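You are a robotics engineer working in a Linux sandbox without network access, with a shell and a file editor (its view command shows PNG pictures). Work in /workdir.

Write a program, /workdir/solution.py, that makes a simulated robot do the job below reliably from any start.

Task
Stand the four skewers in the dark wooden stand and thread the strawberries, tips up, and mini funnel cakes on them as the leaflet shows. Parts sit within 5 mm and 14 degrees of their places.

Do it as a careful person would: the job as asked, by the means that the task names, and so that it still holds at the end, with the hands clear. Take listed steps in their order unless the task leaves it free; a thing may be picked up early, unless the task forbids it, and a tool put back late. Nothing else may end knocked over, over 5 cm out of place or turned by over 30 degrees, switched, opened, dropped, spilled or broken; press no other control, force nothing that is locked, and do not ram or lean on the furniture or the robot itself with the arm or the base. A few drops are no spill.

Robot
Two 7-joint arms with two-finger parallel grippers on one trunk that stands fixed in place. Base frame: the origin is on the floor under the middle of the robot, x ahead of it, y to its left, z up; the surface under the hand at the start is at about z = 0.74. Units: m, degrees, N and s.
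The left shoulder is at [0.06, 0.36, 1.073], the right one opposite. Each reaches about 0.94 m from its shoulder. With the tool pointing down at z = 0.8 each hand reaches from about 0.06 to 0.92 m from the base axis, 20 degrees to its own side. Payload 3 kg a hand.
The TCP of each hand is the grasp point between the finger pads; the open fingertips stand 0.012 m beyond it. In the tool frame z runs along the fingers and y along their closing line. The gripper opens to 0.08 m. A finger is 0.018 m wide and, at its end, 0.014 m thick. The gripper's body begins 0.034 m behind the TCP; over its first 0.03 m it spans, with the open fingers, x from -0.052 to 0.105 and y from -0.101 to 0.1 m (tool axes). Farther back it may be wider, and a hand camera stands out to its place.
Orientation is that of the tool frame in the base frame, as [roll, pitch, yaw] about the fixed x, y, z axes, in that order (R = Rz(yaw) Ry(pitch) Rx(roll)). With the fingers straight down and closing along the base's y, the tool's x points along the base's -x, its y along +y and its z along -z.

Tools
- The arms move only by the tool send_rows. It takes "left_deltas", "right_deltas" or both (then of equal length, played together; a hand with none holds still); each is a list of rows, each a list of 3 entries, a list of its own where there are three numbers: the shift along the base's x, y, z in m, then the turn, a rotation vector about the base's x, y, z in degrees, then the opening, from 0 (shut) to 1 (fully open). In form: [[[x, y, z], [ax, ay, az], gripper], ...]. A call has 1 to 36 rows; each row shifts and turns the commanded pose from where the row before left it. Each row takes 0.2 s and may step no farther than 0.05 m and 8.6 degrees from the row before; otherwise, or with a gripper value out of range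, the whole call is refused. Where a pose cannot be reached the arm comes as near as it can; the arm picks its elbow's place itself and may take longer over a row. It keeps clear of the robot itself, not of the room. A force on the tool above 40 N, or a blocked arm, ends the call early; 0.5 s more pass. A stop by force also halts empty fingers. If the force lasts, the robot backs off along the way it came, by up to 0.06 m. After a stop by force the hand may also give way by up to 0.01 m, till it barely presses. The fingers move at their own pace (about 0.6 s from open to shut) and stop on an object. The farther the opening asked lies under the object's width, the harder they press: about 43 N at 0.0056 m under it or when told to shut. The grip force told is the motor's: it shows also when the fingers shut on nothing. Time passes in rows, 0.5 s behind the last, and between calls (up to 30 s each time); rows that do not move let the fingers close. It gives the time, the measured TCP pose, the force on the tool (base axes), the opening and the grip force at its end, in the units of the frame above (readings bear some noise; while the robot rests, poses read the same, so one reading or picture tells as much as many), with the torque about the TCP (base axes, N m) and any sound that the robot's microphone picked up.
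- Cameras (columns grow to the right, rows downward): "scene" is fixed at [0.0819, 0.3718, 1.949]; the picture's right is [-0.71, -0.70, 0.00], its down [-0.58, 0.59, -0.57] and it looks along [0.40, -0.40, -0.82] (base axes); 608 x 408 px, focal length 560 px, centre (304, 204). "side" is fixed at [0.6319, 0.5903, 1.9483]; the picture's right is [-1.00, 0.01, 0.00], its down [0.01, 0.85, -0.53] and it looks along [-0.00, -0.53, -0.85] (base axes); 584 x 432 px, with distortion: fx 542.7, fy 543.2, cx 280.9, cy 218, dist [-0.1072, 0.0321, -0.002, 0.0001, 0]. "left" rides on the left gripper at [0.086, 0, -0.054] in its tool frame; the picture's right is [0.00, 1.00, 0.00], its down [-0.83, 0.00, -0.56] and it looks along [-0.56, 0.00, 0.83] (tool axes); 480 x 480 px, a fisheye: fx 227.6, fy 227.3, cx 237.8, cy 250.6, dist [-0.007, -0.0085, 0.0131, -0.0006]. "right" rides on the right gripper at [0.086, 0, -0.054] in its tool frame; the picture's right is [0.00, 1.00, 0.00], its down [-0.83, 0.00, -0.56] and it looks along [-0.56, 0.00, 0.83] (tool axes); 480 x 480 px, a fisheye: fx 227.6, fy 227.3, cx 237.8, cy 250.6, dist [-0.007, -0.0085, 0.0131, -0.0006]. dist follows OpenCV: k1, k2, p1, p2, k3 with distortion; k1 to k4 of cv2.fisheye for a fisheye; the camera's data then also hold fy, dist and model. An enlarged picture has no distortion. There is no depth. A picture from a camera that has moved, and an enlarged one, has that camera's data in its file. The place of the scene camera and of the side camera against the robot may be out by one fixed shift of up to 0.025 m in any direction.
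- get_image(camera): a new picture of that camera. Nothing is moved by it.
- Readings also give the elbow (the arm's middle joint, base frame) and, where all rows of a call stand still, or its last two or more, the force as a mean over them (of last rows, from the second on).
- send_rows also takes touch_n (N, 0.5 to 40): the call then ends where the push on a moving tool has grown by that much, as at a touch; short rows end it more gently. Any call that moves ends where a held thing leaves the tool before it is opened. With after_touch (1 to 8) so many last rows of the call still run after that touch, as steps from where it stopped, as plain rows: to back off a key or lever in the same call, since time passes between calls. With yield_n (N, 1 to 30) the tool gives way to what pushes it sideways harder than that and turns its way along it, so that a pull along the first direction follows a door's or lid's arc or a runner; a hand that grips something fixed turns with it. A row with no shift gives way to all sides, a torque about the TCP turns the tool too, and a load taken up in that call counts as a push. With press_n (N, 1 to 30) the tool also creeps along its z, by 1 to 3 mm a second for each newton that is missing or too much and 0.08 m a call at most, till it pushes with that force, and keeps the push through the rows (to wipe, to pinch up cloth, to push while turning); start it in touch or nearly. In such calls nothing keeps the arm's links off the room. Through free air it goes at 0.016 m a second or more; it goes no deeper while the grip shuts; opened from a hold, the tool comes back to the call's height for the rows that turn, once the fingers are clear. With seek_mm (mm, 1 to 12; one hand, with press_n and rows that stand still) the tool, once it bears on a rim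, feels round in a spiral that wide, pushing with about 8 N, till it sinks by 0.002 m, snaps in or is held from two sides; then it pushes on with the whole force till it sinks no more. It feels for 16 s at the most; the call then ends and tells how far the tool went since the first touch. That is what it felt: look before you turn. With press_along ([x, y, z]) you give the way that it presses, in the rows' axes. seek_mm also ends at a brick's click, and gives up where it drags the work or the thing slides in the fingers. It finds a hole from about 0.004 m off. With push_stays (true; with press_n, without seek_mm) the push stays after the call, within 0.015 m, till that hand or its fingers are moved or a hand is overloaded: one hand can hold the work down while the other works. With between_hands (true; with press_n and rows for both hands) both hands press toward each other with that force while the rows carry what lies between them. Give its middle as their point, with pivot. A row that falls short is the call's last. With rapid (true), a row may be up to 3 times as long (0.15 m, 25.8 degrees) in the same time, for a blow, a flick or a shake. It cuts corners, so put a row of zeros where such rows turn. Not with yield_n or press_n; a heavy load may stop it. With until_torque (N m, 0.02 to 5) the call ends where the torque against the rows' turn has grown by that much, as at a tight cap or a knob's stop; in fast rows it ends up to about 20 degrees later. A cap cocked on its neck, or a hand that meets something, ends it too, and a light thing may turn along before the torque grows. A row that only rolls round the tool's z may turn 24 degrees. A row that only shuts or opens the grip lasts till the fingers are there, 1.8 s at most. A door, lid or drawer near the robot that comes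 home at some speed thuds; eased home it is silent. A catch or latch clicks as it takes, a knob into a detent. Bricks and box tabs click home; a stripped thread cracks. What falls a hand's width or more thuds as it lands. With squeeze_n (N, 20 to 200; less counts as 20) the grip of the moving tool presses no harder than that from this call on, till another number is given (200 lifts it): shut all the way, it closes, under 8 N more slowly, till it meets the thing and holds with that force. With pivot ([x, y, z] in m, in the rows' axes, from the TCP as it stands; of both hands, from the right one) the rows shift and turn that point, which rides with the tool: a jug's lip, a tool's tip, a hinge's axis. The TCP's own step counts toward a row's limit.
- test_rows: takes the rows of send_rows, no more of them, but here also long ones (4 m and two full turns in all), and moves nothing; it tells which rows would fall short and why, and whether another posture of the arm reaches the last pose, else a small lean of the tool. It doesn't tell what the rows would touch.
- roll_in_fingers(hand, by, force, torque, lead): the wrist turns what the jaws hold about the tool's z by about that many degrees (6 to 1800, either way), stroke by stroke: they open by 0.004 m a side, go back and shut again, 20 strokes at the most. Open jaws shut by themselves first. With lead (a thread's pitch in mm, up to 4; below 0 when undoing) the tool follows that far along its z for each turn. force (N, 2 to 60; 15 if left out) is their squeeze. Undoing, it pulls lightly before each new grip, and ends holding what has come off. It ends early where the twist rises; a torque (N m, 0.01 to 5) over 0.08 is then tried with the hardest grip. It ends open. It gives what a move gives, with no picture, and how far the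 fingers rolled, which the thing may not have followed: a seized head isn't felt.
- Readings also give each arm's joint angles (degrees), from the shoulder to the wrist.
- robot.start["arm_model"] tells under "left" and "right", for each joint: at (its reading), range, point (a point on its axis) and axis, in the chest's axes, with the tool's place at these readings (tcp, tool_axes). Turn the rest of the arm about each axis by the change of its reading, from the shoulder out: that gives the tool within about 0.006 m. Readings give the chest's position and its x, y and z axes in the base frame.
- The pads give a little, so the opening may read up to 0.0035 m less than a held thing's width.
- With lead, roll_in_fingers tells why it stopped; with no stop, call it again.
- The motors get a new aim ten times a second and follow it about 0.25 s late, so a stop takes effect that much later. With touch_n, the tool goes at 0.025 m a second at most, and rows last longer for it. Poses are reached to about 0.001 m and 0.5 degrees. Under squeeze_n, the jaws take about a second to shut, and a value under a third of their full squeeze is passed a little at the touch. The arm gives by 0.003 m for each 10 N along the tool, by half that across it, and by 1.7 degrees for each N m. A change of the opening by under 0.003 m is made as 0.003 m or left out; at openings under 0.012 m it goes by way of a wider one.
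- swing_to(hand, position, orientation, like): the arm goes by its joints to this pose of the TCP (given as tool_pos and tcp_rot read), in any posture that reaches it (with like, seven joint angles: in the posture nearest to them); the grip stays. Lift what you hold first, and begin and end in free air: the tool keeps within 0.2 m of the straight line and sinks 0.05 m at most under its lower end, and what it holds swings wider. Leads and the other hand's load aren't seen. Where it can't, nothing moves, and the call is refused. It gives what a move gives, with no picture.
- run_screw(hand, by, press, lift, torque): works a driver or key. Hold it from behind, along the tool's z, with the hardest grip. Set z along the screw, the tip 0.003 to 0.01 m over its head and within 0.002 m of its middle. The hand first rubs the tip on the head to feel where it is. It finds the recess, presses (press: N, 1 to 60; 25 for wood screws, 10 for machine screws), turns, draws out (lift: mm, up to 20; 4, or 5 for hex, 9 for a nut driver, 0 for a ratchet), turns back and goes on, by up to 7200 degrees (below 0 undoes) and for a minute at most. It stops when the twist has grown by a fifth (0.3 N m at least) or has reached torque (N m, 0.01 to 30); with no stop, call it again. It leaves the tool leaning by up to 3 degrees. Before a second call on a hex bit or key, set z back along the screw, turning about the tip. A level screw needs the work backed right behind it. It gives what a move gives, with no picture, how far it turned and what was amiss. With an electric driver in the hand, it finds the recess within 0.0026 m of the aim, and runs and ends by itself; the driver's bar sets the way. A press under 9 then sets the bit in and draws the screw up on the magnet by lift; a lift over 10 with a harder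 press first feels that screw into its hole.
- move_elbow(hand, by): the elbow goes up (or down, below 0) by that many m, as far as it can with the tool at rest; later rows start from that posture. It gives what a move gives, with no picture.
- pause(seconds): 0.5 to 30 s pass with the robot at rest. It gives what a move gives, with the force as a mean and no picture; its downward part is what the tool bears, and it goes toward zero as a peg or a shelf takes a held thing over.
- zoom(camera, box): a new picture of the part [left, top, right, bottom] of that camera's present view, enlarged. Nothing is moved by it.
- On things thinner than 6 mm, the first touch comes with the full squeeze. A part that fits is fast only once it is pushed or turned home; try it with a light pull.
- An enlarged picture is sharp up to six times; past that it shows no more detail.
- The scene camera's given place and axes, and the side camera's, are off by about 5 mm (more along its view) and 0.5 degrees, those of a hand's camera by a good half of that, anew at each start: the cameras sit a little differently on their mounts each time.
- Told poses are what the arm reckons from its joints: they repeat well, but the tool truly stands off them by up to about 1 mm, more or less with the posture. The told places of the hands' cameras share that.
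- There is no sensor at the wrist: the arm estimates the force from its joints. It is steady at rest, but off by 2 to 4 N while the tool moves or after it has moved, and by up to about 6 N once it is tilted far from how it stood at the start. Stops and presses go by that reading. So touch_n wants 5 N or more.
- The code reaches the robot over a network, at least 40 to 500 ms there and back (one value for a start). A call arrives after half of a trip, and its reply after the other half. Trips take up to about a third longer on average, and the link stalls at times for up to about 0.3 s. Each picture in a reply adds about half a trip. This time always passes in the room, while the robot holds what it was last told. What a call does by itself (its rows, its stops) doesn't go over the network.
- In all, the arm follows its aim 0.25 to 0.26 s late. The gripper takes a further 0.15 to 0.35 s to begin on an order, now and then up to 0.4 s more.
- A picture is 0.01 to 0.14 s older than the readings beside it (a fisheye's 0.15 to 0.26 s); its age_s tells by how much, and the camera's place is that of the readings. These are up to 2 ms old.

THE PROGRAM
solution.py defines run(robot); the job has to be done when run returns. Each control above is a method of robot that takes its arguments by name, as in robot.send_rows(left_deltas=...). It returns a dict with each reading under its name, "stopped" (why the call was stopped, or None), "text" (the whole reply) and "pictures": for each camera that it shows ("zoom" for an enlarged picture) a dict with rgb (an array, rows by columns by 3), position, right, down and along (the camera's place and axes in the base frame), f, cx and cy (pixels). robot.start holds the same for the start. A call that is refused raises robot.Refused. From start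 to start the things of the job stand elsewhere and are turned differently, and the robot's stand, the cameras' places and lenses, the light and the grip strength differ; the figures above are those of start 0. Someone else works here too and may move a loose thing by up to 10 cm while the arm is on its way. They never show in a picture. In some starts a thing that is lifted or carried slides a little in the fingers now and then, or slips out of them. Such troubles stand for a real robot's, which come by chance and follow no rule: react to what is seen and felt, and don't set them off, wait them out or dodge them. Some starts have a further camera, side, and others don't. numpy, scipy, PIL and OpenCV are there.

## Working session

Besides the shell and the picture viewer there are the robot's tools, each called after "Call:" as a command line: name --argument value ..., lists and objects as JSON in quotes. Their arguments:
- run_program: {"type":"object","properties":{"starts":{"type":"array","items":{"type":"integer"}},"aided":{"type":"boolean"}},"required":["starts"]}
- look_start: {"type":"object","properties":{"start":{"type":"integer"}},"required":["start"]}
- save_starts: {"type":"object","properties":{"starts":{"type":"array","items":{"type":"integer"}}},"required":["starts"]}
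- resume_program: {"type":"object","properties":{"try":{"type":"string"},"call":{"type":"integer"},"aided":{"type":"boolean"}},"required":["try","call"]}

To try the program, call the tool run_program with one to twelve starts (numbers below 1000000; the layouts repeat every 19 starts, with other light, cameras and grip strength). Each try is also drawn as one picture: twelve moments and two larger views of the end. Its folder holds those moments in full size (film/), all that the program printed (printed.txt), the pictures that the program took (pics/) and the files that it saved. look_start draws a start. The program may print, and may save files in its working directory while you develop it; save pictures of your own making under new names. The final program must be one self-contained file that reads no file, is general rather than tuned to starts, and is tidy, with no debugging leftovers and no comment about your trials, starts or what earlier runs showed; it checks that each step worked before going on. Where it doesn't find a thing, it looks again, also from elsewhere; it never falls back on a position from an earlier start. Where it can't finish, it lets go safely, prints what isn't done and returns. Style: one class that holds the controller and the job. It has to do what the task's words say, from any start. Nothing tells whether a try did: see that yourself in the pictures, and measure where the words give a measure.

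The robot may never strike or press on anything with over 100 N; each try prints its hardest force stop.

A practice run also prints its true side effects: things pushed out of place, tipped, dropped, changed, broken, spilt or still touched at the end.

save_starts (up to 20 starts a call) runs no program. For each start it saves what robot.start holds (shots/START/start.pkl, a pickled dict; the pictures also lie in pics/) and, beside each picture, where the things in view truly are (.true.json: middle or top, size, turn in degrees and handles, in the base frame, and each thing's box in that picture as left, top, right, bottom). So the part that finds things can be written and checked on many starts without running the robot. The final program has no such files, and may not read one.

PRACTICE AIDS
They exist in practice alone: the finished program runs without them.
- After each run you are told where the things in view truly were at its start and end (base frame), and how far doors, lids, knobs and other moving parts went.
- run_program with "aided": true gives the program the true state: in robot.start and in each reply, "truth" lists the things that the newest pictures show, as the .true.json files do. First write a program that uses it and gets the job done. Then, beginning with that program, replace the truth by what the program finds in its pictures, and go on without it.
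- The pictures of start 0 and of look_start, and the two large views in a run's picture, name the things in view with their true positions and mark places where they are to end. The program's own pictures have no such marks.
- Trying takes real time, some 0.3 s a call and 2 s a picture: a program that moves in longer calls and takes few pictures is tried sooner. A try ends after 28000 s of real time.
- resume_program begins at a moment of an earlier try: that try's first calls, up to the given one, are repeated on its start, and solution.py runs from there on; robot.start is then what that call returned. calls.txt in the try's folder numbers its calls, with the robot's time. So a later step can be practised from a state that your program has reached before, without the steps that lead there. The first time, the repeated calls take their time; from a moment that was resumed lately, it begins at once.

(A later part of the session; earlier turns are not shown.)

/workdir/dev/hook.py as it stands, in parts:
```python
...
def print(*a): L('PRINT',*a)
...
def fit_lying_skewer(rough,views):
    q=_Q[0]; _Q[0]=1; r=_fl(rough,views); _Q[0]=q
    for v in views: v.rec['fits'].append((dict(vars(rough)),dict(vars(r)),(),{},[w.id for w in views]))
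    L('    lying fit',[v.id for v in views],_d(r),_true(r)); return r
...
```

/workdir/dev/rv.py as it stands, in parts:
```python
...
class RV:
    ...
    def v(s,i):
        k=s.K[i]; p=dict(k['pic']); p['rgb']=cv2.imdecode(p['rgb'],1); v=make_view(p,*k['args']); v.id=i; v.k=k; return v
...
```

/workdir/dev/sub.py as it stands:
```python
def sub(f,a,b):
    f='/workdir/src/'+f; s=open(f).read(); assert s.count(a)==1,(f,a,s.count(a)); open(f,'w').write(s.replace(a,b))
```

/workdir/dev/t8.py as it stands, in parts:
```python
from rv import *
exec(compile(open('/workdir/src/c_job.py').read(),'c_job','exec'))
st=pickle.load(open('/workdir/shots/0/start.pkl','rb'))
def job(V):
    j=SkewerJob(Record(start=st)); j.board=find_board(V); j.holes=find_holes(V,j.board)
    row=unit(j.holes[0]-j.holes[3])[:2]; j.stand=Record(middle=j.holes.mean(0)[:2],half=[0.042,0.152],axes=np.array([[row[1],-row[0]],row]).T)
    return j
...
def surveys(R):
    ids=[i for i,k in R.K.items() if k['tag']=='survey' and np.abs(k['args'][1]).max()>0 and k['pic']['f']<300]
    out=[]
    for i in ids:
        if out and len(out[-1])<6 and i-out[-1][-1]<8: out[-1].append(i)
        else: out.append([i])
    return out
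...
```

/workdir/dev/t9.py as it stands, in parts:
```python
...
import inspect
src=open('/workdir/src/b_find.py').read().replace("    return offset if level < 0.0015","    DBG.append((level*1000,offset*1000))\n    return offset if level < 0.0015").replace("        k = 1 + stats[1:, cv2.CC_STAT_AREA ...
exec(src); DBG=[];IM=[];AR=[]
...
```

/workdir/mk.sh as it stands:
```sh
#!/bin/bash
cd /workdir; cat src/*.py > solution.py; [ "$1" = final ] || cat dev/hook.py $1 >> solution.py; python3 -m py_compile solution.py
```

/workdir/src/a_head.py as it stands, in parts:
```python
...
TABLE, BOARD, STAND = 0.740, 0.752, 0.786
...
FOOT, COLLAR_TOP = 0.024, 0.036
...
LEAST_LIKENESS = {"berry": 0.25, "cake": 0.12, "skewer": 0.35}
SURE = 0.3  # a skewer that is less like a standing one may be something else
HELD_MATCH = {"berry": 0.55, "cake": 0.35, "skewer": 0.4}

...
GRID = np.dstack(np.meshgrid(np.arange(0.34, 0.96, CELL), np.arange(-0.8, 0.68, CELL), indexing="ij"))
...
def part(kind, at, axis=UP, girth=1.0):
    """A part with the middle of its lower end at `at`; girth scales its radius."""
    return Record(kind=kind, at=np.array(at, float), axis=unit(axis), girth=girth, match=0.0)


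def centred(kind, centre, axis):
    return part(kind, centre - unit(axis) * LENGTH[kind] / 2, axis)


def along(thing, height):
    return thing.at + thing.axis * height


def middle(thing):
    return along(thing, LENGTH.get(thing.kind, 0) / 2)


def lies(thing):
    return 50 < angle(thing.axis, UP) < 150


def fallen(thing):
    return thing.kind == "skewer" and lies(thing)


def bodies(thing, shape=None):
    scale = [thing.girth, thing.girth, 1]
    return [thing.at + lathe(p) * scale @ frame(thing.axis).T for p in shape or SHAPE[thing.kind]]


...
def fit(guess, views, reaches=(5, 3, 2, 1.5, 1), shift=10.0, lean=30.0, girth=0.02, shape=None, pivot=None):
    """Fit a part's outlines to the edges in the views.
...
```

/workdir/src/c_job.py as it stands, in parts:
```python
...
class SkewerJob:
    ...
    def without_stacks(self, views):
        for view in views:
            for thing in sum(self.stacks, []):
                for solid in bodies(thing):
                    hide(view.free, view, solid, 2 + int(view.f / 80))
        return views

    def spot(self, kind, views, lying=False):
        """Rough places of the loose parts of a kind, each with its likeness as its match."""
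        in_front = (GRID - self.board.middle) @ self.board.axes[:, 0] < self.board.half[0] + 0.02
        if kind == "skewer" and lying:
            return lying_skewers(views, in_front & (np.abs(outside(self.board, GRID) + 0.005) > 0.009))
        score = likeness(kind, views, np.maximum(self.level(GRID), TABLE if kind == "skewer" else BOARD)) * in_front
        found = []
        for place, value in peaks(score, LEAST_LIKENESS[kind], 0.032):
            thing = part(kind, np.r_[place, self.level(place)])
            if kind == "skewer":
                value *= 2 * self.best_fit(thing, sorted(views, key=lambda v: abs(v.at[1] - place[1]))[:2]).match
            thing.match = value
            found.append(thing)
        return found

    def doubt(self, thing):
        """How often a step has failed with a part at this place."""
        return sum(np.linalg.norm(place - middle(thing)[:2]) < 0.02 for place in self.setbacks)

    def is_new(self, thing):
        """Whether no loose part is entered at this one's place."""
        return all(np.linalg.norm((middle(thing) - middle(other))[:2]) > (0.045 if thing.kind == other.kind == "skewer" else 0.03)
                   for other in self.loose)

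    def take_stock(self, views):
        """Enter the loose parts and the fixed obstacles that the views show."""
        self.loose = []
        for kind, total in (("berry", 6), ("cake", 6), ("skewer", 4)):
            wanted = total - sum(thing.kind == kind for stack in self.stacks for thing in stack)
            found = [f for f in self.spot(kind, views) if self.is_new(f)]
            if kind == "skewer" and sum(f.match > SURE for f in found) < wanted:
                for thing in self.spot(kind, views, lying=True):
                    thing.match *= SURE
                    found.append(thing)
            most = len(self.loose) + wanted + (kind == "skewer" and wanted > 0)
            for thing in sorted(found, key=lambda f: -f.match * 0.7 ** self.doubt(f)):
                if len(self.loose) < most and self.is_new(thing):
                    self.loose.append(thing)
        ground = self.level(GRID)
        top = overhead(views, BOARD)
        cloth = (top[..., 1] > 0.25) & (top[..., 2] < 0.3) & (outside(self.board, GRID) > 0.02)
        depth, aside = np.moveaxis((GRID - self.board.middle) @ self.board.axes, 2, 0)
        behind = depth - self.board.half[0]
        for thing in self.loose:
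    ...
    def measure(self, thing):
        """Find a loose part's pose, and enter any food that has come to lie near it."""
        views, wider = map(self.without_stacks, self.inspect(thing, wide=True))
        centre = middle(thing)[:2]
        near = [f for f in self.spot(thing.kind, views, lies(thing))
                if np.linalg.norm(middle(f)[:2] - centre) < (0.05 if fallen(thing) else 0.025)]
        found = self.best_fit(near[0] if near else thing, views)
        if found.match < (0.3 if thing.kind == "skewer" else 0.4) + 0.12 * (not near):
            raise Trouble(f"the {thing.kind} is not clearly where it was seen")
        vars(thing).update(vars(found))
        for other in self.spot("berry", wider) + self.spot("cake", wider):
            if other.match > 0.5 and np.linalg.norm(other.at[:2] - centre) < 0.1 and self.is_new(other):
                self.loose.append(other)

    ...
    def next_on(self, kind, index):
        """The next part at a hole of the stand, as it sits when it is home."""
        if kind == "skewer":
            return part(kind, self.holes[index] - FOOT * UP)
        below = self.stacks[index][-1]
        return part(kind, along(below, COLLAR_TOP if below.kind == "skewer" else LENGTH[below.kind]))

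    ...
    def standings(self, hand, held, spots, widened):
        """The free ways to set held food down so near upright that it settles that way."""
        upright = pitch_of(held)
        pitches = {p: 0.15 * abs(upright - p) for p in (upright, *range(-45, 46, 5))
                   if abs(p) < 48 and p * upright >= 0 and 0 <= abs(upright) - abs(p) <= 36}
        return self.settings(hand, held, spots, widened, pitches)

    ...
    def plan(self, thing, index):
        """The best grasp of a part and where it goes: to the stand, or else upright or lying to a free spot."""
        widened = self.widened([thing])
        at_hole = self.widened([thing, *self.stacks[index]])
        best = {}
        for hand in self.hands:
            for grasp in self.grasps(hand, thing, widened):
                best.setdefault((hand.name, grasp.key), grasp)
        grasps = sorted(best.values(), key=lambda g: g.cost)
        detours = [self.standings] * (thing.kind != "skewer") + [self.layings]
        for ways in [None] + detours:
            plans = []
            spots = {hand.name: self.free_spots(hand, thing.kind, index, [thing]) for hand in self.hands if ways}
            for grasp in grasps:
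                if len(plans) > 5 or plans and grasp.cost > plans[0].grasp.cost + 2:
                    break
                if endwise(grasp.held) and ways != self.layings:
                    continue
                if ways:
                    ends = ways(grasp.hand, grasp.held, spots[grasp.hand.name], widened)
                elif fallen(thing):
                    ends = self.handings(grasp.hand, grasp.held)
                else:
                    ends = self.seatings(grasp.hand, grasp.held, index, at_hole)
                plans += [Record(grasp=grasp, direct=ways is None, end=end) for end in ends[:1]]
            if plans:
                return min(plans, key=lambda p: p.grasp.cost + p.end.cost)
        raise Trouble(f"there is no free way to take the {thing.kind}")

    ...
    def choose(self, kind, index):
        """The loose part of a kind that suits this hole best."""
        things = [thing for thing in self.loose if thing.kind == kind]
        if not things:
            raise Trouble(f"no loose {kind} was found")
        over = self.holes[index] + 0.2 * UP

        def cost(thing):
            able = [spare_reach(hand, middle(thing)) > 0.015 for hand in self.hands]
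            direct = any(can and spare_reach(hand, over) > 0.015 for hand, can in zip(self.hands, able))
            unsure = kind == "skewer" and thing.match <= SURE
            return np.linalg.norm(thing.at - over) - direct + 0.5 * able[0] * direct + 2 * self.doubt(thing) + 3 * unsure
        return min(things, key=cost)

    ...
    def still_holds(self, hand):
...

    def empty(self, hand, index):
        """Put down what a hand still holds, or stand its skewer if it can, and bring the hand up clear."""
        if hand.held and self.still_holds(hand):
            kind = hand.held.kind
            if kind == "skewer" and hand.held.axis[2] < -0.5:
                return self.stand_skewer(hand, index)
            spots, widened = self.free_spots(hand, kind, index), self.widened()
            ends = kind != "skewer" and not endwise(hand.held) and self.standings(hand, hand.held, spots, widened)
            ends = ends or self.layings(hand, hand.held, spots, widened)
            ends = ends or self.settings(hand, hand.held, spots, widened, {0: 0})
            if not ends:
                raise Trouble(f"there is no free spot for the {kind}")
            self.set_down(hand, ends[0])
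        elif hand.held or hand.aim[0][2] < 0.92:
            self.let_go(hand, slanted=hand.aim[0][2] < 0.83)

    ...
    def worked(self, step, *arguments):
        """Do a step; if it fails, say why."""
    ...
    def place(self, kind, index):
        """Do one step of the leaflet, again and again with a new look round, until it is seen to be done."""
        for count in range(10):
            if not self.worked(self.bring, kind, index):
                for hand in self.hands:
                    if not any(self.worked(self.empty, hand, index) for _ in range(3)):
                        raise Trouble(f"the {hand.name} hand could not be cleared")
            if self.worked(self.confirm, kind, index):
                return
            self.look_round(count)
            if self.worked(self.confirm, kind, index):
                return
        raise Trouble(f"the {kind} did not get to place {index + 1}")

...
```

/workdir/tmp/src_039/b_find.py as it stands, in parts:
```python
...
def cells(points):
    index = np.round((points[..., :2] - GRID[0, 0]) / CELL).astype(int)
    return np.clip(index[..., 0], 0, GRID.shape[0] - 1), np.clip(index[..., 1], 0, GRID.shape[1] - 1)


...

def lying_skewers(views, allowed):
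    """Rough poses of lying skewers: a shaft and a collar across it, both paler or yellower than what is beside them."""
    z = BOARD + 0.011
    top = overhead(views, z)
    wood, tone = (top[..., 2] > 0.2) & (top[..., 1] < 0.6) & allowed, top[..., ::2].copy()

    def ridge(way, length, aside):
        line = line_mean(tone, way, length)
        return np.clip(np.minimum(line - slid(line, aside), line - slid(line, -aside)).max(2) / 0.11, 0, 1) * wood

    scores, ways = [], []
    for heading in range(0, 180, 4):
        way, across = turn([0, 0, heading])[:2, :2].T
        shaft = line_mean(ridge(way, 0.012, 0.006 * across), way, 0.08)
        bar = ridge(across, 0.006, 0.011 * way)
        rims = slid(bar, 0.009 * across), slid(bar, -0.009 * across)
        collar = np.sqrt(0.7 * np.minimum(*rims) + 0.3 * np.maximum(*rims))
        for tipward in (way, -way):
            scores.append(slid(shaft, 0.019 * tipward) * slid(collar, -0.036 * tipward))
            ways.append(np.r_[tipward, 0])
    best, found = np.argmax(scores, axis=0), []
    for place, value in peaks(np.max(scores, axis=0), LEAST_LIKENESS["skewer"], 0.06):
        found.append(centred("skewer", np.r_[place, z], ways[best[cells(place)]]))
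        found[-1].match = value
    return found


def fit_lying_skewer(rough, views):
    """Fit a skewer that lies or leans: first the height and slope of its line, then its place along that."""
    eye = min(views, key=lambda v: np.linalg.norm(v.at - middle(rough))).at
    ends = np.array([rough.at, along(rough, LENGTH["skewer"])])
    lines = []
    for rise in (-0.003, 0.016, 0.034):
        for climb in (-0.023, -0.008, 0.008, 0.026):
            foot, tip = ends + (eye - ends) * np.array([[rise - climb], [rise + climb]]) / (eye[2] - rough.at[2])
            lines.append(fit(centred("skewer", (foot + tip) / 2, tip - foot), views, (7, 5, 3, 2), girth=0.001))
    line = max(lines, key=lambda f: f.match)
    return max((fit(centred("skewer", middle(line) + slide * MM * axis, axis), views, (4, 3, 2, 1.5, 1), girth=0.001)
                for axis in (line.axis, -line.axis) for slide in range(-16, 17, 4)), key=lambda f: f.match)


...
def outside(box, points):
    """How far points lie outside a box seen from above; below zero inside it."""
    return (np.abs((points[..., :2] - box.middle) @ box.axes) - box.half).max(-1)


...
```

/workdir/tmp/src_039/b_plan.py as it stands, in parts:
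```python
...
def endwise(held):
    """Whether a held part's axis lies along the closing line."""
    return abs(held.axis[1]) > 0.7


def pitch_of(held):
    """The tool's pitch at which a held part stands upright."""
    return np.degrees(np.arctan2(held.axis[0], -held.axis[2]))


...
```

```bash
cd /workdir/dev; cat > t21.py <<'E'
# lying candidates in the surveys of a run, with a fit in the survey views
from t8 import *
import glob
def truths(R,ids):
    T={}
    for i in ids:
        for x in R.K[i]['truth'] or []:
            if 'skewer' in x['name']: T[tuple(np.round(x['centre'],2))]=x
    return list(T.values())
def scene(R,S,n):
    j=job([R.v(i) for i in S[0]]); V=[R.v(i) for i in S[n]]; T=truths(R,S[n])
    for i in range(4):
        if any(np.linalg.norm(x['centre'][:2]-j.holes[i,:2])<0.01 and x['tilt']<5 for x in T): j.stacks[i].append(j.next_on('skewer',i))
    return j,j.without_stacks(V),T
if __name__=='__main__':
  for run in sys.argv[1:]:
    R=RV(run); S=surveys(R)
    for n in range(0,min(len(S),5)):
        if len(S[n])<6: continue
        j,V,T=scene(R,S,n); out=''; t0=time.time()
        for f in j.spot('skewer',V,True)[:4]:
            near=sorted(V,key=lambda v:np.linalg.norm(v.at-middle(f)))[:3]
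            g=fit_lying_skewer(f,near); d=[np.linalg.norm(middle(f)[:2]-x['centre'][:2]) if x['tilt']>10 else 9 for x in T]+[9]; k=np.argmin(d)
            out+=' %.2f/%.2f'%(f.match,g.match)+('*%.0f/%.0f'%(d[k]*1000,1000*np.linalg.norm(middle(g)-T[k]['centre'])) if d[k]<0.05 else '')
        print(run[-7:],n,'lying',sum(x['tilt']>10 for x in T),out,'%.0fs'%(time.time()-t0),flush=True)
E
(python3 t21.py 039_start0 039_start2 039_start3 039_start4 039_start5 > ../tmp/o1.txt & python3 t21.py 039_start6 039_start8 039_start26 039_start28 039_start30 > ../tmp/o2.txt; wait); cat ../tmp/o1.txt ../tmp/o2.txt
```

```text
_start0 0 lying 0  2s
_start0 1 lying 1  0.88/0.30*7/11 0.37/0.34 3s
_start0 2 lying 2  0.90/0.35*4/4 0.89/0.41*22/3 0.49/0.32 4s
_start2 0 lying 0  0.53/0.23 2s
_start2 1 lying 1  0.67/0.38*9/16 0.52/0.25 3s
_start2 2 lying 1  0.78/0.35 0.54/0.24 0.48/0.28*13/41 4s
_start2 3 lying 1  0.99/0.36*2/4 0.48/0.20 3s
_start3 0 lying 0  2s
_start3 1 lying 1  0.72/0.31*8/11 0.37/0.22 4s
_start3 2 lying 2  0.80/0.36*27/6 0.73/0.29*5/8 0.41/0.19 4s
_start3 3 lying 1  0.77/0.34*4/11 2s
_start3 4 lying 1  0.99/0.29*4/11 0.47/0.20 3s
_start4 0 lying 0  0.50/0.30 0.42/0.30 4s
_start4 1 lying 1  0.54/0.32 0.52/0.43*35/2 0.39/0.24 0.36/0.32 5s
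_start4 2 lying 2  0.96/0.41*6/1 0.52/0.31 0.46/0.41*35/2 0.38/0.24 5s
_start4 3 lying 1  0.53/0.46*44/16 0.50/0.30 0.43/0.29 0.40/0.23*35/45 5s
_start4 4 lying 1  0.53/0.27 0.53/0.44*33/3 0.47/0.30 0.37/0.29 5s
_start5 0 lying 0  0.57/0.33 2s
_start5 1 lying 1  0.90/0.26*3/5 0.58/0.21 0.39/0.16 5s
_start5 2 lying 2  0.95/0.36*2/2 0.84/0.31*4/3 0.60/0.26 0.40/0.20 6s
_start5 3 lying 1  0.92/0.31*4/3 0.58/0.30 0.40/0.18 0.37/0.23 5s
_start6 0 lying 0  0.47/0.20 3s
_start6 1 lying 1  0.98/0.27*2/15 0.46/0.28 3s
_start6 2 lying 1  0.98/0.29*0/2 0.42/0.23 3s
_start6 3 lying 1  0.98/0.30*0/16 0.49/0.23 3s
_start6 4 lying 1  0.98/0.31*0/2 0.48/0.21 0.35/0.20 4s
_start8 0 lying 0  0.42/0.18 2s
_start8 1 lying 1  0.81/0.31*3/13 0.35/0.26 3s
_start8 2 lying 1  0.80/0.34*3/10 0.39/0.21 4s
_start8 3 lying 1  0.91/0.32*3/8 0.56/0.23 3s
_start8 4 lying 1  0.63/0.37*6/4 0.37/0.30 3s
start26 0 lying 0  0.46/0.33 2s
start26 1 lying 1  0.85/0.33*8/1 0.52/0.32 0.48/0.31 0.35/0.23 5s
start26 2 lying 1  0.83/0.33*9/1 0.55/0.32 0.46/0.31 5s
start26 3 lying 1  0.92/0.34*7/2 0.50/0.27 0.50/0.29 4s
start26 4 lying 1  0.83/0.34*9/1 0.50/0.33 0.47/0.31 4s
start28 0 lying 0  0.52/0.27 2s
start28 1 lying 1  0.95/0.41*10/2 0.62/0.27 0.55/0.26 0.47/0.23 5s
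start30 0 lying 0  0.48/0.22 0.40/0.20 4s
start30 1 lying 1  0.52/0.34*17/2 0.48/0.23 0.44/0.16 4s
start30 2 lying 2  0.83/0.28*2/7 0.53/0.28 0.52/0.38*16/2 4s
start30 3 lying 1  0.64/0.41*16/2 0.52/0.23 3s
```

```bash
cd /workdir; cat > tmp/p.py <<'E'
import sys; sys.path.insert(0,'dev')
from sub import sub
sub('b_find.py','''def lying_skewers(views, allowed):
    """Rough poses of lying skewers: a shaft and a collar across it, both paler or yellower than what is beside them."""
    z = BOARD + 0.011
''','''def lying_skewers(views, level, allowed):
    """Rough poses of lying skewers: a shaft and a collar across it, both paler or yellower than what is beside them."""
    z = level + 0.011
''')
sub('c_job.py','''            return lying_skewers(views, in_front & (np.abs(outside(self.board, GRID) + 0.005) > 0.009))
''','''            found = lying_skewers(views, BOARD, in_front & (np.abs(outside(self.board, GRID) + 0.005) > 0.009))
            found += [f for f in lying_skewers(views, STAND, in_front) if outside(self.stand, middle(f)) < 0.02]
            return sorted(found, key=lambda f: -f.match)
''')
E
python3 tmp/p.py; cd dev; cat > t22.py <<'E'
from t21 import *
for run in sys.argv[1:]:
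    R=RV(run); S=surveys(R)
    for n in range(0,min(len(S),6)):
        if len(S[n])<6: continue
        j,V,T=scene(R,S,n); out=''; t0=time.time()
        for f in j.spot('skewer',V,True)[:5]:
            d=[np.linalg.norm(middle(f)[:2]-x['centre'][:2]) if x['tilt']>10 else 9 for x in T]+[9]; k=np.argmin(d)
            out+=' %s%.2f'%('S' if f.at[2]>0.78 else '',f.match)+('*%.0f'%(d[k]*1000) if d[k]<0.05 else '')
        print(run[-7:],n,'lying',[round(x['centre'][2]*1000) for x in T if x['tilt']>10],out,'%.0fs'%(time.time()-t0),flush=True)
E
(python3 t22.py 039_start0 039_start2 039_start3 039_start4 039_start5 > ../tmp/o1.txt & python3 t22.py 039_start6 039_start8 039_start26 039_start28 039_start30 > ../tmp/o2.txt; wait); cat ../tmp/o1.txt ../tmp/o2.txt
```

```text
_start0 0 lying []  S0.39 3s
_start0 1 lying [762]  0.88*7 S0.41 0.37 3s
_start0 2 lying [762, 784]  0.90*4 0.89*22 S0.87*8 S0.50 0.49 4s
_start2 0 lying []  S0.57 S0.55 0.53 4s
_start2 1 lying [781]  0.67*9 S0.54 0.52 S0.37 3s
_start2 2 lying [781]  0.78 S0.59 0.54 0.48*13 S0.36 3s
_start2 3 lying [762]  0.99*2 S0.48 0.48 3s
_start3 0 lying []  4s
_start3 1 lying [771]  0.72*8 S0.39 0.37 3s
_start3 2 lying [771, 794]  0.80*27 S0.79*1 0.73*5 0.41 S0.40 3s
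_start3 3 lying [771]  0.77*4 S0.42 S0.39 4s
_start3 4 lying [771]  0.99*4 S0.54 0.47 S0.37 3s
_start3 5 lying [771]  0.76*9 0.46 0.46 S0.43 0.43 3s
_start4 0 lying []  S0.61 S0.52 0.50 0.42 3s
_start4 1 lying [795]  S0.90*2 S0.56 0.54 0.52*35 S0.43 3s
_start4 2 lying [795, 762]  0.96*6 S0.87*7 S0.56 0.52 0.46*35 3s
_start4 3 lying [794]  S0.59 S0.55 0.53*44 0.50 0.43 3s
_start4 4 lying [794]  S0.61*1 0.53 0.53*33 S0.52 0.47 3s
_start4 5 lying [794]  0.59*45 0.56 0.48 S0.48*6 0.45 3s
_start5 0 lying []  0.57 S0.56 S0.50 3s
_start5 1 lying [761]  0.90*3 0.58 S0.56 S0.44 0.39 3s
_start5 2 lying [761, 762]  0.95*2 0.84*4 S0.61 0.60 0.40 3s
_start5 3 lying [761]  0.92*4 S0.58 0.58 0.40 0.37 3s
_start6 0 lying []  S0.48 0.47 3s
_start6 1 lying [762]  0.98*2 S0.50 0.46 3s
_start6 2 lying [762]  0.98*0 0.42 S0.39 4s
_start6 3 lying [762]  0.98*0 S0.50 0.49 3s
_start6 4 lying [762]  0.98*0 0.48 S0.42 0.35 3s
_start6 5 lying [784]  S0.65 0.45 S0.37 3s
_start8 0 lying []  S0.46 0.42 3s
_start8 1 lying [762]  0.81*3 S0.49 0.35 4s
_start8 2 lying [762]  0.80*3 S0.45 0.39 3s
_start8 3 lying [762]  0.91*3 S0.62 0.56 S0.35 3s
_start8 4 lying [762]  0.63*6 S0.41 0.37 4s
_start8 5 lying [762]  0.89*4 S0.64 0.48 S0.44 0.41 3s
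start26 0 lying []  S0.62 0.46 S0.45 3s
start26 1 lying [778]  0.85*8 S0.60 0.52 0.48 S0.46 3s
start26 2 lying [778]  0.83*9 0.55 S0.49 S0.49 0.46 3s
start26 3 lying [778]  0.92*7 S0.54 0.50 0.50 3s
start26 4 lying [778]  0.83*9 0.50 S0.48 0.47 3s
start26 5 lying [778]  0.95*5 0.50 0.50 S0.49 3s
start28 0 lying []  S0.56 0.52 3s
start28 1 lying [785]  S0.96*9 0.95*10 S0.73 0.62 0.55 3s
start30 0 lying []  S0.50 0.48 0.40 3s
start30 1 lying [784]  S0.88*8 0.52*17 0.48 S0.45 0.44 3s
start30 2 lying [784, 762]  S0.87*8 0.83*2 S0.56 0.53 0.52*16 3s
start30 3 lying [784]  S0.90*8 0.64*16 S0.55 0.52 3s
```

```bash
cd /workdir; cat > tmp/p.py <<'E'
import sys; sys.path.insert(0,'dev')
from sub import sub
sub('b_find.py','''    for rise in (-0.003, 0.016, 0.034):
        for climb in (-0.023, -0.008, 0.008, 0.026):
            foot, tip = ends + (eye - ends) * np.array([[rise - climb], [rise + climb]]) / (eye[2] - rough.at[2])
            lines.append(fit(centred("skewer", (foot + tip) / 2, tip - foot), views, (7, 5, 3, 2), girth=0.001))
''','''    for z, climb in product((BOARD + 0.008, BOARD + 0.027, STAND + 0.011), (-0.023, -0.008, 0.008, 0.026)):
        foot, tip = ends + (eye - ends) * ([[z - climb], [z + climb]] - ends[:, 2:]) / (eye - ends)[:, 2:]
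        lines.append(fit(centred("skewer", (foot + tip) / 2, tip - foot), views, (7, 5, 3, 2), girth=0.001))
''')
sub('b_find.py','''LEAST_LIKENESS["skewer"], 0.06):
        found.append(centred("skewer", np.r_[place, z], ways[best[cells(place)]]))
        found[-1].match = value
''','''0.45, 0.06):
        found.append(centred("skewer", np.r_[place, z], ways[best[cells(place)]]))
        found[-1].match = value - 0.4  # the wood's own edges score about that much
''')
sub('a_head.py','''SURE = 0.3  # a skewer that is less like a standing one may be something else
''','''SURE = 0.4  # what is less like a skewer may be something else
''')
sub('a_head.py','''def bodies(thing''','''def apart(a, b):
    """Whether two sightings lie so far apart that they are two parts; a lying skewer's collar looks like other parts."""
    if fallen(a) and fallen(b):
        return np.linalg.norm((middle(a) - middle(b))[:2]) > 0.06
    a, b = (along(thing, COLLAR_TOP) if fallen(thing) else middle(thing) for thing in (a, b))
    return np.linalg.norm((a - b)[:2]) > 0.03


def bodies(thing''')
sub('c_job.py','''        return all(np.linalg.norm((middle(thing) - middle(other))[:2]) > (0.045 if thing.kind == other.kind == "skewer" else 0.03)
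                   for other in self.loose)
''','''        return all(apart(thing, other) for other in self.loose)
''')
sub('c_job.py','''            found = [f for f in self.spot(kind, views) if self.is_new(f)]
            if kind == "skewer" and sum(f.match > SURE for f in found) < wanted:
                for thing in self.spot(kind, views, lying=True):
                    thing.match *= SURE
                    found.append(thing)
            most = len(self.loose) + wanted + (kind == "skewer" and wanted > 0)
''','''            found, most = [f for f in self.spot(kind, views) if self.is_new(f)], len(self.loose) + wanted
            if kind == "skewer" and sum(f.match > SURE for f in found) < wanted:
                found += self.spot(kind, views, lying=True)
                most += 1 + (len(self.holders) + wanted > total)
''')
sub('c_job.py','''            unsure = kind == "skewer" and thing.match <= SURE
            return np.linalg.norm(thing.at - over) - direct + 0.5 * able[0] * direct + 2 * self.doubt(thing) + 3 * unsure
''','''            unsure = max(SURE - thing.match, 0) * (kind == "skewer")
            return (np.linalg.norm(thing.at - over) - direct + 0.5 * able[0] * direct - 1.8 * fallen(thing)
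                    + 2 * self.doubt(thing) + 15 * unsure)
''')
sub('c_job.py','''        """The loose part of a kind that suits this hole best."""''','''        """The loose part of a kind that suits this hole best; a fallen skewer comes first, as it may be in the way."""''')
sub('c_job.py','''        if found.match < (0.3 if thing.kind == "skewer" else 0.4) + 0.12 * (not near):''','''        if found.match < (0.3 if thing.kind == "skewer" and not lies(thing) else 0.4) + 0.12 * (not near):''')
sub('c_job.py','''        """The free ways to set held food down so near upright that it settles that way."""
        upright = pitch_of(held)
        pitches = {p: 0.15 * abs(upright - p) for p in (upright, *range(-45, 46, 5))
                   if abs(p) < 48 and p * upright >= 0 and 0 <= abs(upright) - abs(p) <= 36}
''','''        """The free ways to set a held part down so near upright that it settles that way."""
        upright, leeway = pitch_of(held), 0 if held.kind == "skewer" else 36
        pitches = {p: 0.15 * abs(upright - p) for p in (upright, *range(-45, 46, 5))
                   if abs(p) < 48 and p * upright >= 0 and 0 <= abs(upright) - abs(p) <= leeway}
''')
sub('c_job.py','''        detours = [self.standings] * (thing.kind != "skewer") + [self.layings]
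        for ways in [None] + detours:
''','''        for ways in (None, self.standings, self.layings):
''')
sub('c_job.py','''    def empty(self, hand, index):
        """Put down what a hand still holds, or stand its skewer if it can, and bring the hand up clear."""
        if hand.held and self.still_holds(hand):
            kind = hand.held.kind
            if kind == "skewer" and hand.held.axis[2] < -0.5:
''','''    def empty(self, hand, index, persist):
        """Put down what a hand still holds, or persist in standing its skewer, and bring the hand up clear."""
        if hand.held and self.still_holds(hand):
            kind = hand.held.kind
            if persist and kind == "skewer" and hand.held.axis[2] < -0.5:
''')
sub('c_job.py','''            ends = kind != "skewer" and not endwise(hand.held) and self.standings''','''            ends = not endwise(hand.held) and self.standings''')
sub('c_job.py','''self.worked(self.empty, hand, index) for _ in range(3)):''','''self.worked(self.empty, hand, index, attempt < 2) for attempt in range(4)):''')
E
python3 tmp/p.py; grep -n "LEAST_LIKENESS\|SURE" src/*.py; cd dev; cat > t23.py <<'E'
from t21 import *
for run in sys.argv[1:]:
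    R=RV(run); S=surveys(R)
    for n in range(0,min(len(S),4)):
        if len(S[n])<6: continue
        j,V,T=scene(R,S,n); out=''; t0=time.time(); j.holders=[part('holder',[0.4,0.6,0.74])]*(sum(map(len,j.stacks))+sum(x['tilt']>10 for x in T)); j.take_stock(V)
        try: c=j.choose('skewer',min(sum(map(len,j.stacks)),3))
        except Trouble: c=None
        for f in j.loose:
            if f.kind!='skewer': continue
            d=[np.linalg.norm(middle(f)[:2]-x['centre'][:2]) if (x['tilt']>10)==fallen(f) else 9 for x in T]+[9]; k=np.argmin(d)
            out+=' %s%s%.2f'%('>'*(f is c),'L' if fallen(f) else 's',f.match)+('*' if d[k]<0.05 else '')
        print(run[-7:],n,'placed',sum(map(len,j.stacks)),'lying',sum(x['tilt']>10 for x in T),out,'%.0fs'%(time.time()-t0),flush=True)
E
(python3 t23.py 039_start0 039_start2 039_start3 039_start4 039_start5 > ../tmp/o1.txt 2>&1 & python3 t23.py 039_start6 039_start8 039_start26 039_start28 039_start30 > ../tmp/o2.txt 2>&1; wait); cat ../tmp/o1.txt ../tmp/o2.txt
```

```text
src/a_head.py:49:LEAST_LIKENESS = {"berry": 0.25, "cake": 0.12, "skewer": 0.35}
src/a_head.py:50:SURE = 0.4  # what is less like a skewer may be something else
src/c_job.py:188:        for place, value in peaks(score, LEAST_LIKENESS[kind], 0.032):
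src/c_job.py:210:            if kind == "skewer" and sum(f.match > SURE for f in found) < wanted:
src/c_job.py:645:            unsure = max(SURE - thing.match, 0) * (kind == "skewer")
_start0 0 placed 0 lying 0  s0.67* s0.60* s0.57* >s0.46* 1s
_start0 1 placed 0 lying 1  s0.61* s0.58* s0.56* >L0.48* s0.22 4s
_start0 2 placed 2 lying 2  L0.50* >L0.49* s0.20 L0.10 4s
_start2 0 placed 0 lying 0  s0.82* s0.70* >s0.60* s0.47* 1s
_start2 1 placed 2 lying 1  >s0.85* L0.27* L0.14 4s
_start2 2 placed 3 lying 1  >L0.38 L0.19 L0.08* 4s
_start2 3 placed 3 lying 1  >L0.59* s0.10 L0.08 4s
_start3 0 placed 0 lying 0  >s0.85* s0.63* s0.48* s0.40* s0.19 4s
_start3 1 placed 1 lying 1  s0.56* s0.41* >L0.32* s0.16 s0.12 4s
_start3 2 placed 2 lying 2  >L0.40* L0.33* s0.15 s0.15 4s
_start3 3 placed 3 lying 1  >L0.37* s0.18 s0.13 4s
_start4 0 placed 0 lying 0  s0.59* s0.58* >s0.52* s0.34* L0.21 4s
_start4 1 placed 0 lying 1  s0.65* s0.65* s0.51* >L0.50* L0.16 s0.14 4s
_start4 2 placed 1 lying 2  s0.66* L0.56* >L0.47* s0.27* L0.16 4s
_start4 3 placed 3 lying 1  s0.25* >L0.19 s0.17 4s
_start5 0 placed 0 lying 0  s0.94* >s0.88* s0.87* s0.76* 1s
_start5 1 placed 0 lying 1  >s1.23* s0.89* s0.74* L0.18 s0.12 s0.10 4s
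_start5 2 placed 1 lying 2  s0.91* >L0.55* L0.44* L0.21 s0.10 4s
_start5 3 placed 3 lying 1  >L0.52* L0.18 s0.14 4s
_start6 0 placed 0 lying 0  s1.02* s0.87* s0.58* >s0.50* 1s
_start6 1 placed 2 lying 1  s1.08* >L0.58* s0.22 s0.12* 4s
_start6 2 placed 2 lying 1  s0.97* >L0.58* s0.11 s0.08 4s
_start6 3 placed 3 lying 1  >L0.58* s0.21 s0.20 4s
_start8 0 placed 0 lying 0  >s0.69* s0.66* s0.65* s0.51* 1s
_start8 1 placed 2 lying 1  >s1.05* s0.17 s0.13* L0.09 4s
_start8 2 placed 3 lying 1  >L0.40* s0.13 s0.10* 4s
_start8 3 placed 3 lying 1  >L0.51* L0.22 s0.15 4s
start26 0 placed 0 lying 0  >s0.77* s0.72* s0.38* s0.31* L0.22 4s
start26 1 placed 0 lying 1  s0.75* s0.65* s0.58* >L0.45* L0.20 s0.15 4s
start26 2 placed 2 lying 1  >L0.43* s0.27* L0.15 s0.10* 4s
start26 3 placed 2 lying 1  s0.75* >L0.52* L0.14 L0.10 4s
start28 0 placed 0 lying 0  s0.84* >s0.83* s0.76* s0.58* 1s
start28 1 placed 1 lying 1  s0.81* s0.59* >L0.56* L0.33 s0.18 4s
start30 0 placed 0 lying 0  s0.87* s0.72* >s0.71* s0.45* 1s
start30 1 placed 0 lying 1  s0.95* s0.95* s0.71* >L0.48* L0.08 4s
start30 2 placed 1 lying 2  s1.12* >L0.47* L0.43* L0.16 4s
start30 3 placed 3 lying 1  >L0.50* L0.15 4s
```

```bash
cd /workdir; cat > tmp/p.py <<'E'
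import sys; sys.path.insert(0,'dev')
from sub import sub
sub('c_job.py','''            if kind == "skewer" and sum(f.match > SURE for f in found) < wanted:
                found += self.spot(kind, views, lying=True)
                most += 1 + (len(self.holders) + wanted > total)
''','''            if kind == "skewer" and sum(f.match > SURE for f in found) < wanted:
                most += 1
                if self.setbacks or len(self.holders) + wanted > total:
                    found += self.spot(kind, views, lying=True)
                    most += 1
''')
E
python3 tmp/p.py; cd dev; sed -i 's/pass$/pass/' t13.py; (timeout 550 python3 t13.py 26 1 14 edge > ../tmp/o1.txt 2>&1 & timeout 550 python3 t13.py 26 2 18 stand > ../tmp/o2.txt 2>&1; wait); cut -c1-200 ../tmp/o1.txt ../tmp/o2.txt
```

```text
holes [742. -80. 786.] board [712. -81.] [161. 430.]
berry rel[-161.5  449. ] b20 s297 t105 h109: l(0.02, 100, 8)c6.5>105 l(0.02, -60, 2)c3.3>30 r(0.0138, 0, 0)c0.0 ok 5s
berry rel[-214.6  -30.4] b24 s173 t105 h113: l(0.02, 100, 8)c6.2>105 l(0.02, -60, 2)c3.3>30 r(0.0138, 0, 0)c0.0 ok 5s
berry rel[-210.6 -173.9] b20 s169 t105 h-178: r(0.02, 105, 0)c4.2>105 r(0.02, -60, 2)c3.3>30 r(0.0138, 0, 0)c0.0 ok 5s
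berry rel[-137.1  452.1] b23 s300 t105 h-142: l(0.02, 105, 8)c6.3>105 l(0.02, -60, 2)c3.3>30 r(0.0138, 0, 0)c0.0 ok 5s
berry rel[100.7 456.7] b28 s305 t105 h-118: l(0.02, -100, 8)c6.5>105 l(0.02, -60, 2)c3.2>30 r(0.0138, 0, 0)c0.0 ok 4s
berry rel[ 39.1 447.5] b18 s295 t105 h-30: l(0.02, -100, 8)c6.2>105 l(0.02, -60, 2)c3.2>30 r(0.0138, 0, 0)c0.0 ok 4s
berry rel[-211.2 -169.1] b20 s169 t105 h-6: r(0.02, -65, 10)c12.3>30 r(0.0138, 0, 0)c0.0 ok 2s
berry rel[-217.1 -201.1] b26 s175 t105 h142: r(0.02, 110, 8)c6.6>105 r(0.02, -60, 2)c3.3>30 r(0.0138, 0, 0)c0.0 ok 4s
berry rel[-212.9  233.6] b22 s171 t105 h-80: r(0.02, 100, 8)c6.2>105 r(0.02, -60, 2)c3.3>30 r(0.0138, 0, 0)c0.0 ok 4s
berry rel[-58.5 449. ] b20 s297 t105 h-179: l(0.017, 0, 8)c9.7>90 l(0.02, -60, 2)c3.2>30 r(0.0138, 0, 0)c0.0 ok 5s
berry rel[-216.2  -28.7] b25 s174 t105 h-141: l(0.02, -60, 10)c8.7>25 r(0.0138, 0, 0)c0.0 ok 3s
berry rel[-84.4 451.5] b22 s299 t105 h-1: l(0.017, 8, 10)c9.2>90 l(0.02, -60, 2)c3.2>30 r(0.0138, 0, 0)c0.0 ok 5s
berry rel[ 91.1 451.8] b23 s300 t105 h139: l(0.02, 105, 10)c7.3>105 l(0.02, -60, 2)c3.3>30 r(0.0138, 0, 0)c0.0 ok 4s
berry rel[-211.5  103.4] b21 s170 t105 h-101: r(0.02, 105, 8)c6.9>105 r(0.02, -60, 2)c3.3>30 r(0.0138, 0, 0)c0.0 ok 4s
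holes [742. -80. 786.] board [712. -81.] [161. 430.]
berry rel[  -8.6 -198.2] b-140 s46 t105 h73: r(0.02, -115, 0)c4.6>105 r(0.02, -60, 2)c3.2>30 r(0.0138, 0, 0)c0.0 ok 5s
berry rel[ 48.3 173.2] b-83 s21 t0 h0: NONE 1s
berry rel[-80.4 -94.6] b-111 s38 t105 h14: r(0.02, -120, 0)c5.1>105 r(0.02, -60, 2)c3.2>30 r(0.0138, 0, 0)c0.0 ok 5s
berry rel[-110.8  164.1] b-80 s69 t0 h0: r(0.0138, 0, 0)c0.0 ok 1s
cake rel[-69.5 -25.2] b-121 s28 t0 h0: NONE 1s
berry rel[-101.1 -127.5] b-90 s59 t0 h0: r(0.0138, 0, 0)c0.3 ok 0s
cake rel[-93.1 -68.6] b-98 s51 t0 h0: r(0.0138, 0, 0)c0.3 ok 1s
cake rel[  2.9 225. ] b-128 s73 t0 h0: l(0.0138, 0, 0)c0.0>0 r(0.0138, 0, 0)c0.0 ok 2s
berry rel[   6.6 -197.7] b-124 s46 t105 h148: r(0.017, -16, 10)c9.7>90 r(0.02, -55, 2)c3.4>25 r(0.0138, 0, 0)c0.0 ok 5s
berry rel[  67.4 -108.3] b-64 s25 t105 h-138: NONE 1s
berry rel[-83.   56.8] b-108 s41 t0 h0: r(0.0138, -10, 2)c1.6 ok 0s
berry rel[-100.5  -91.9] b-90 s59 t0 h0: r(0.0138, 0, 0)c0.3 ok 0s
cake rel[ -21.1 -221. ] b-152 s69 t0 h0: r(0.0138, 0, 0)c0.0 ok 0s
berry rel[-82.  147.3] b-109 s40 t105 h-42: l(0.02, -110, 0)c4.4>105 l(0.02, -60, 2)c3.2>30 r(0.0138, 0, 0)c0.0 ok 5s
berry rel[ 22.8 214.6] b-108 s63 t105 h-68: l(0.02, -105, 0)c3.5>105 l(0.02, -60, 2)c3.2>30 r(0.0138, 0, 0)c0.0 ok 5s
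berry rel[ 108.2 -208.7] b-23 s66 t105 h-118: r(0.02, 80, 10)c9.0>35 r(0.0138, 0, 0)c0.0 ok 1s
cake rel[ -81.2 -146.8] b-110 s39 t0 h0: r(0.0138, 0, 0)c1.0 ok 0s
berry rel[  -8.8 -207.9] b-140 s56 t0 h0: r(0.0138, 0, 0)c0.3 ok 0s
```

```bash
cd /workdir; cp -r src tmp/src_040; ./mk.sh dev/e41.py
```

```text
(no output)
```

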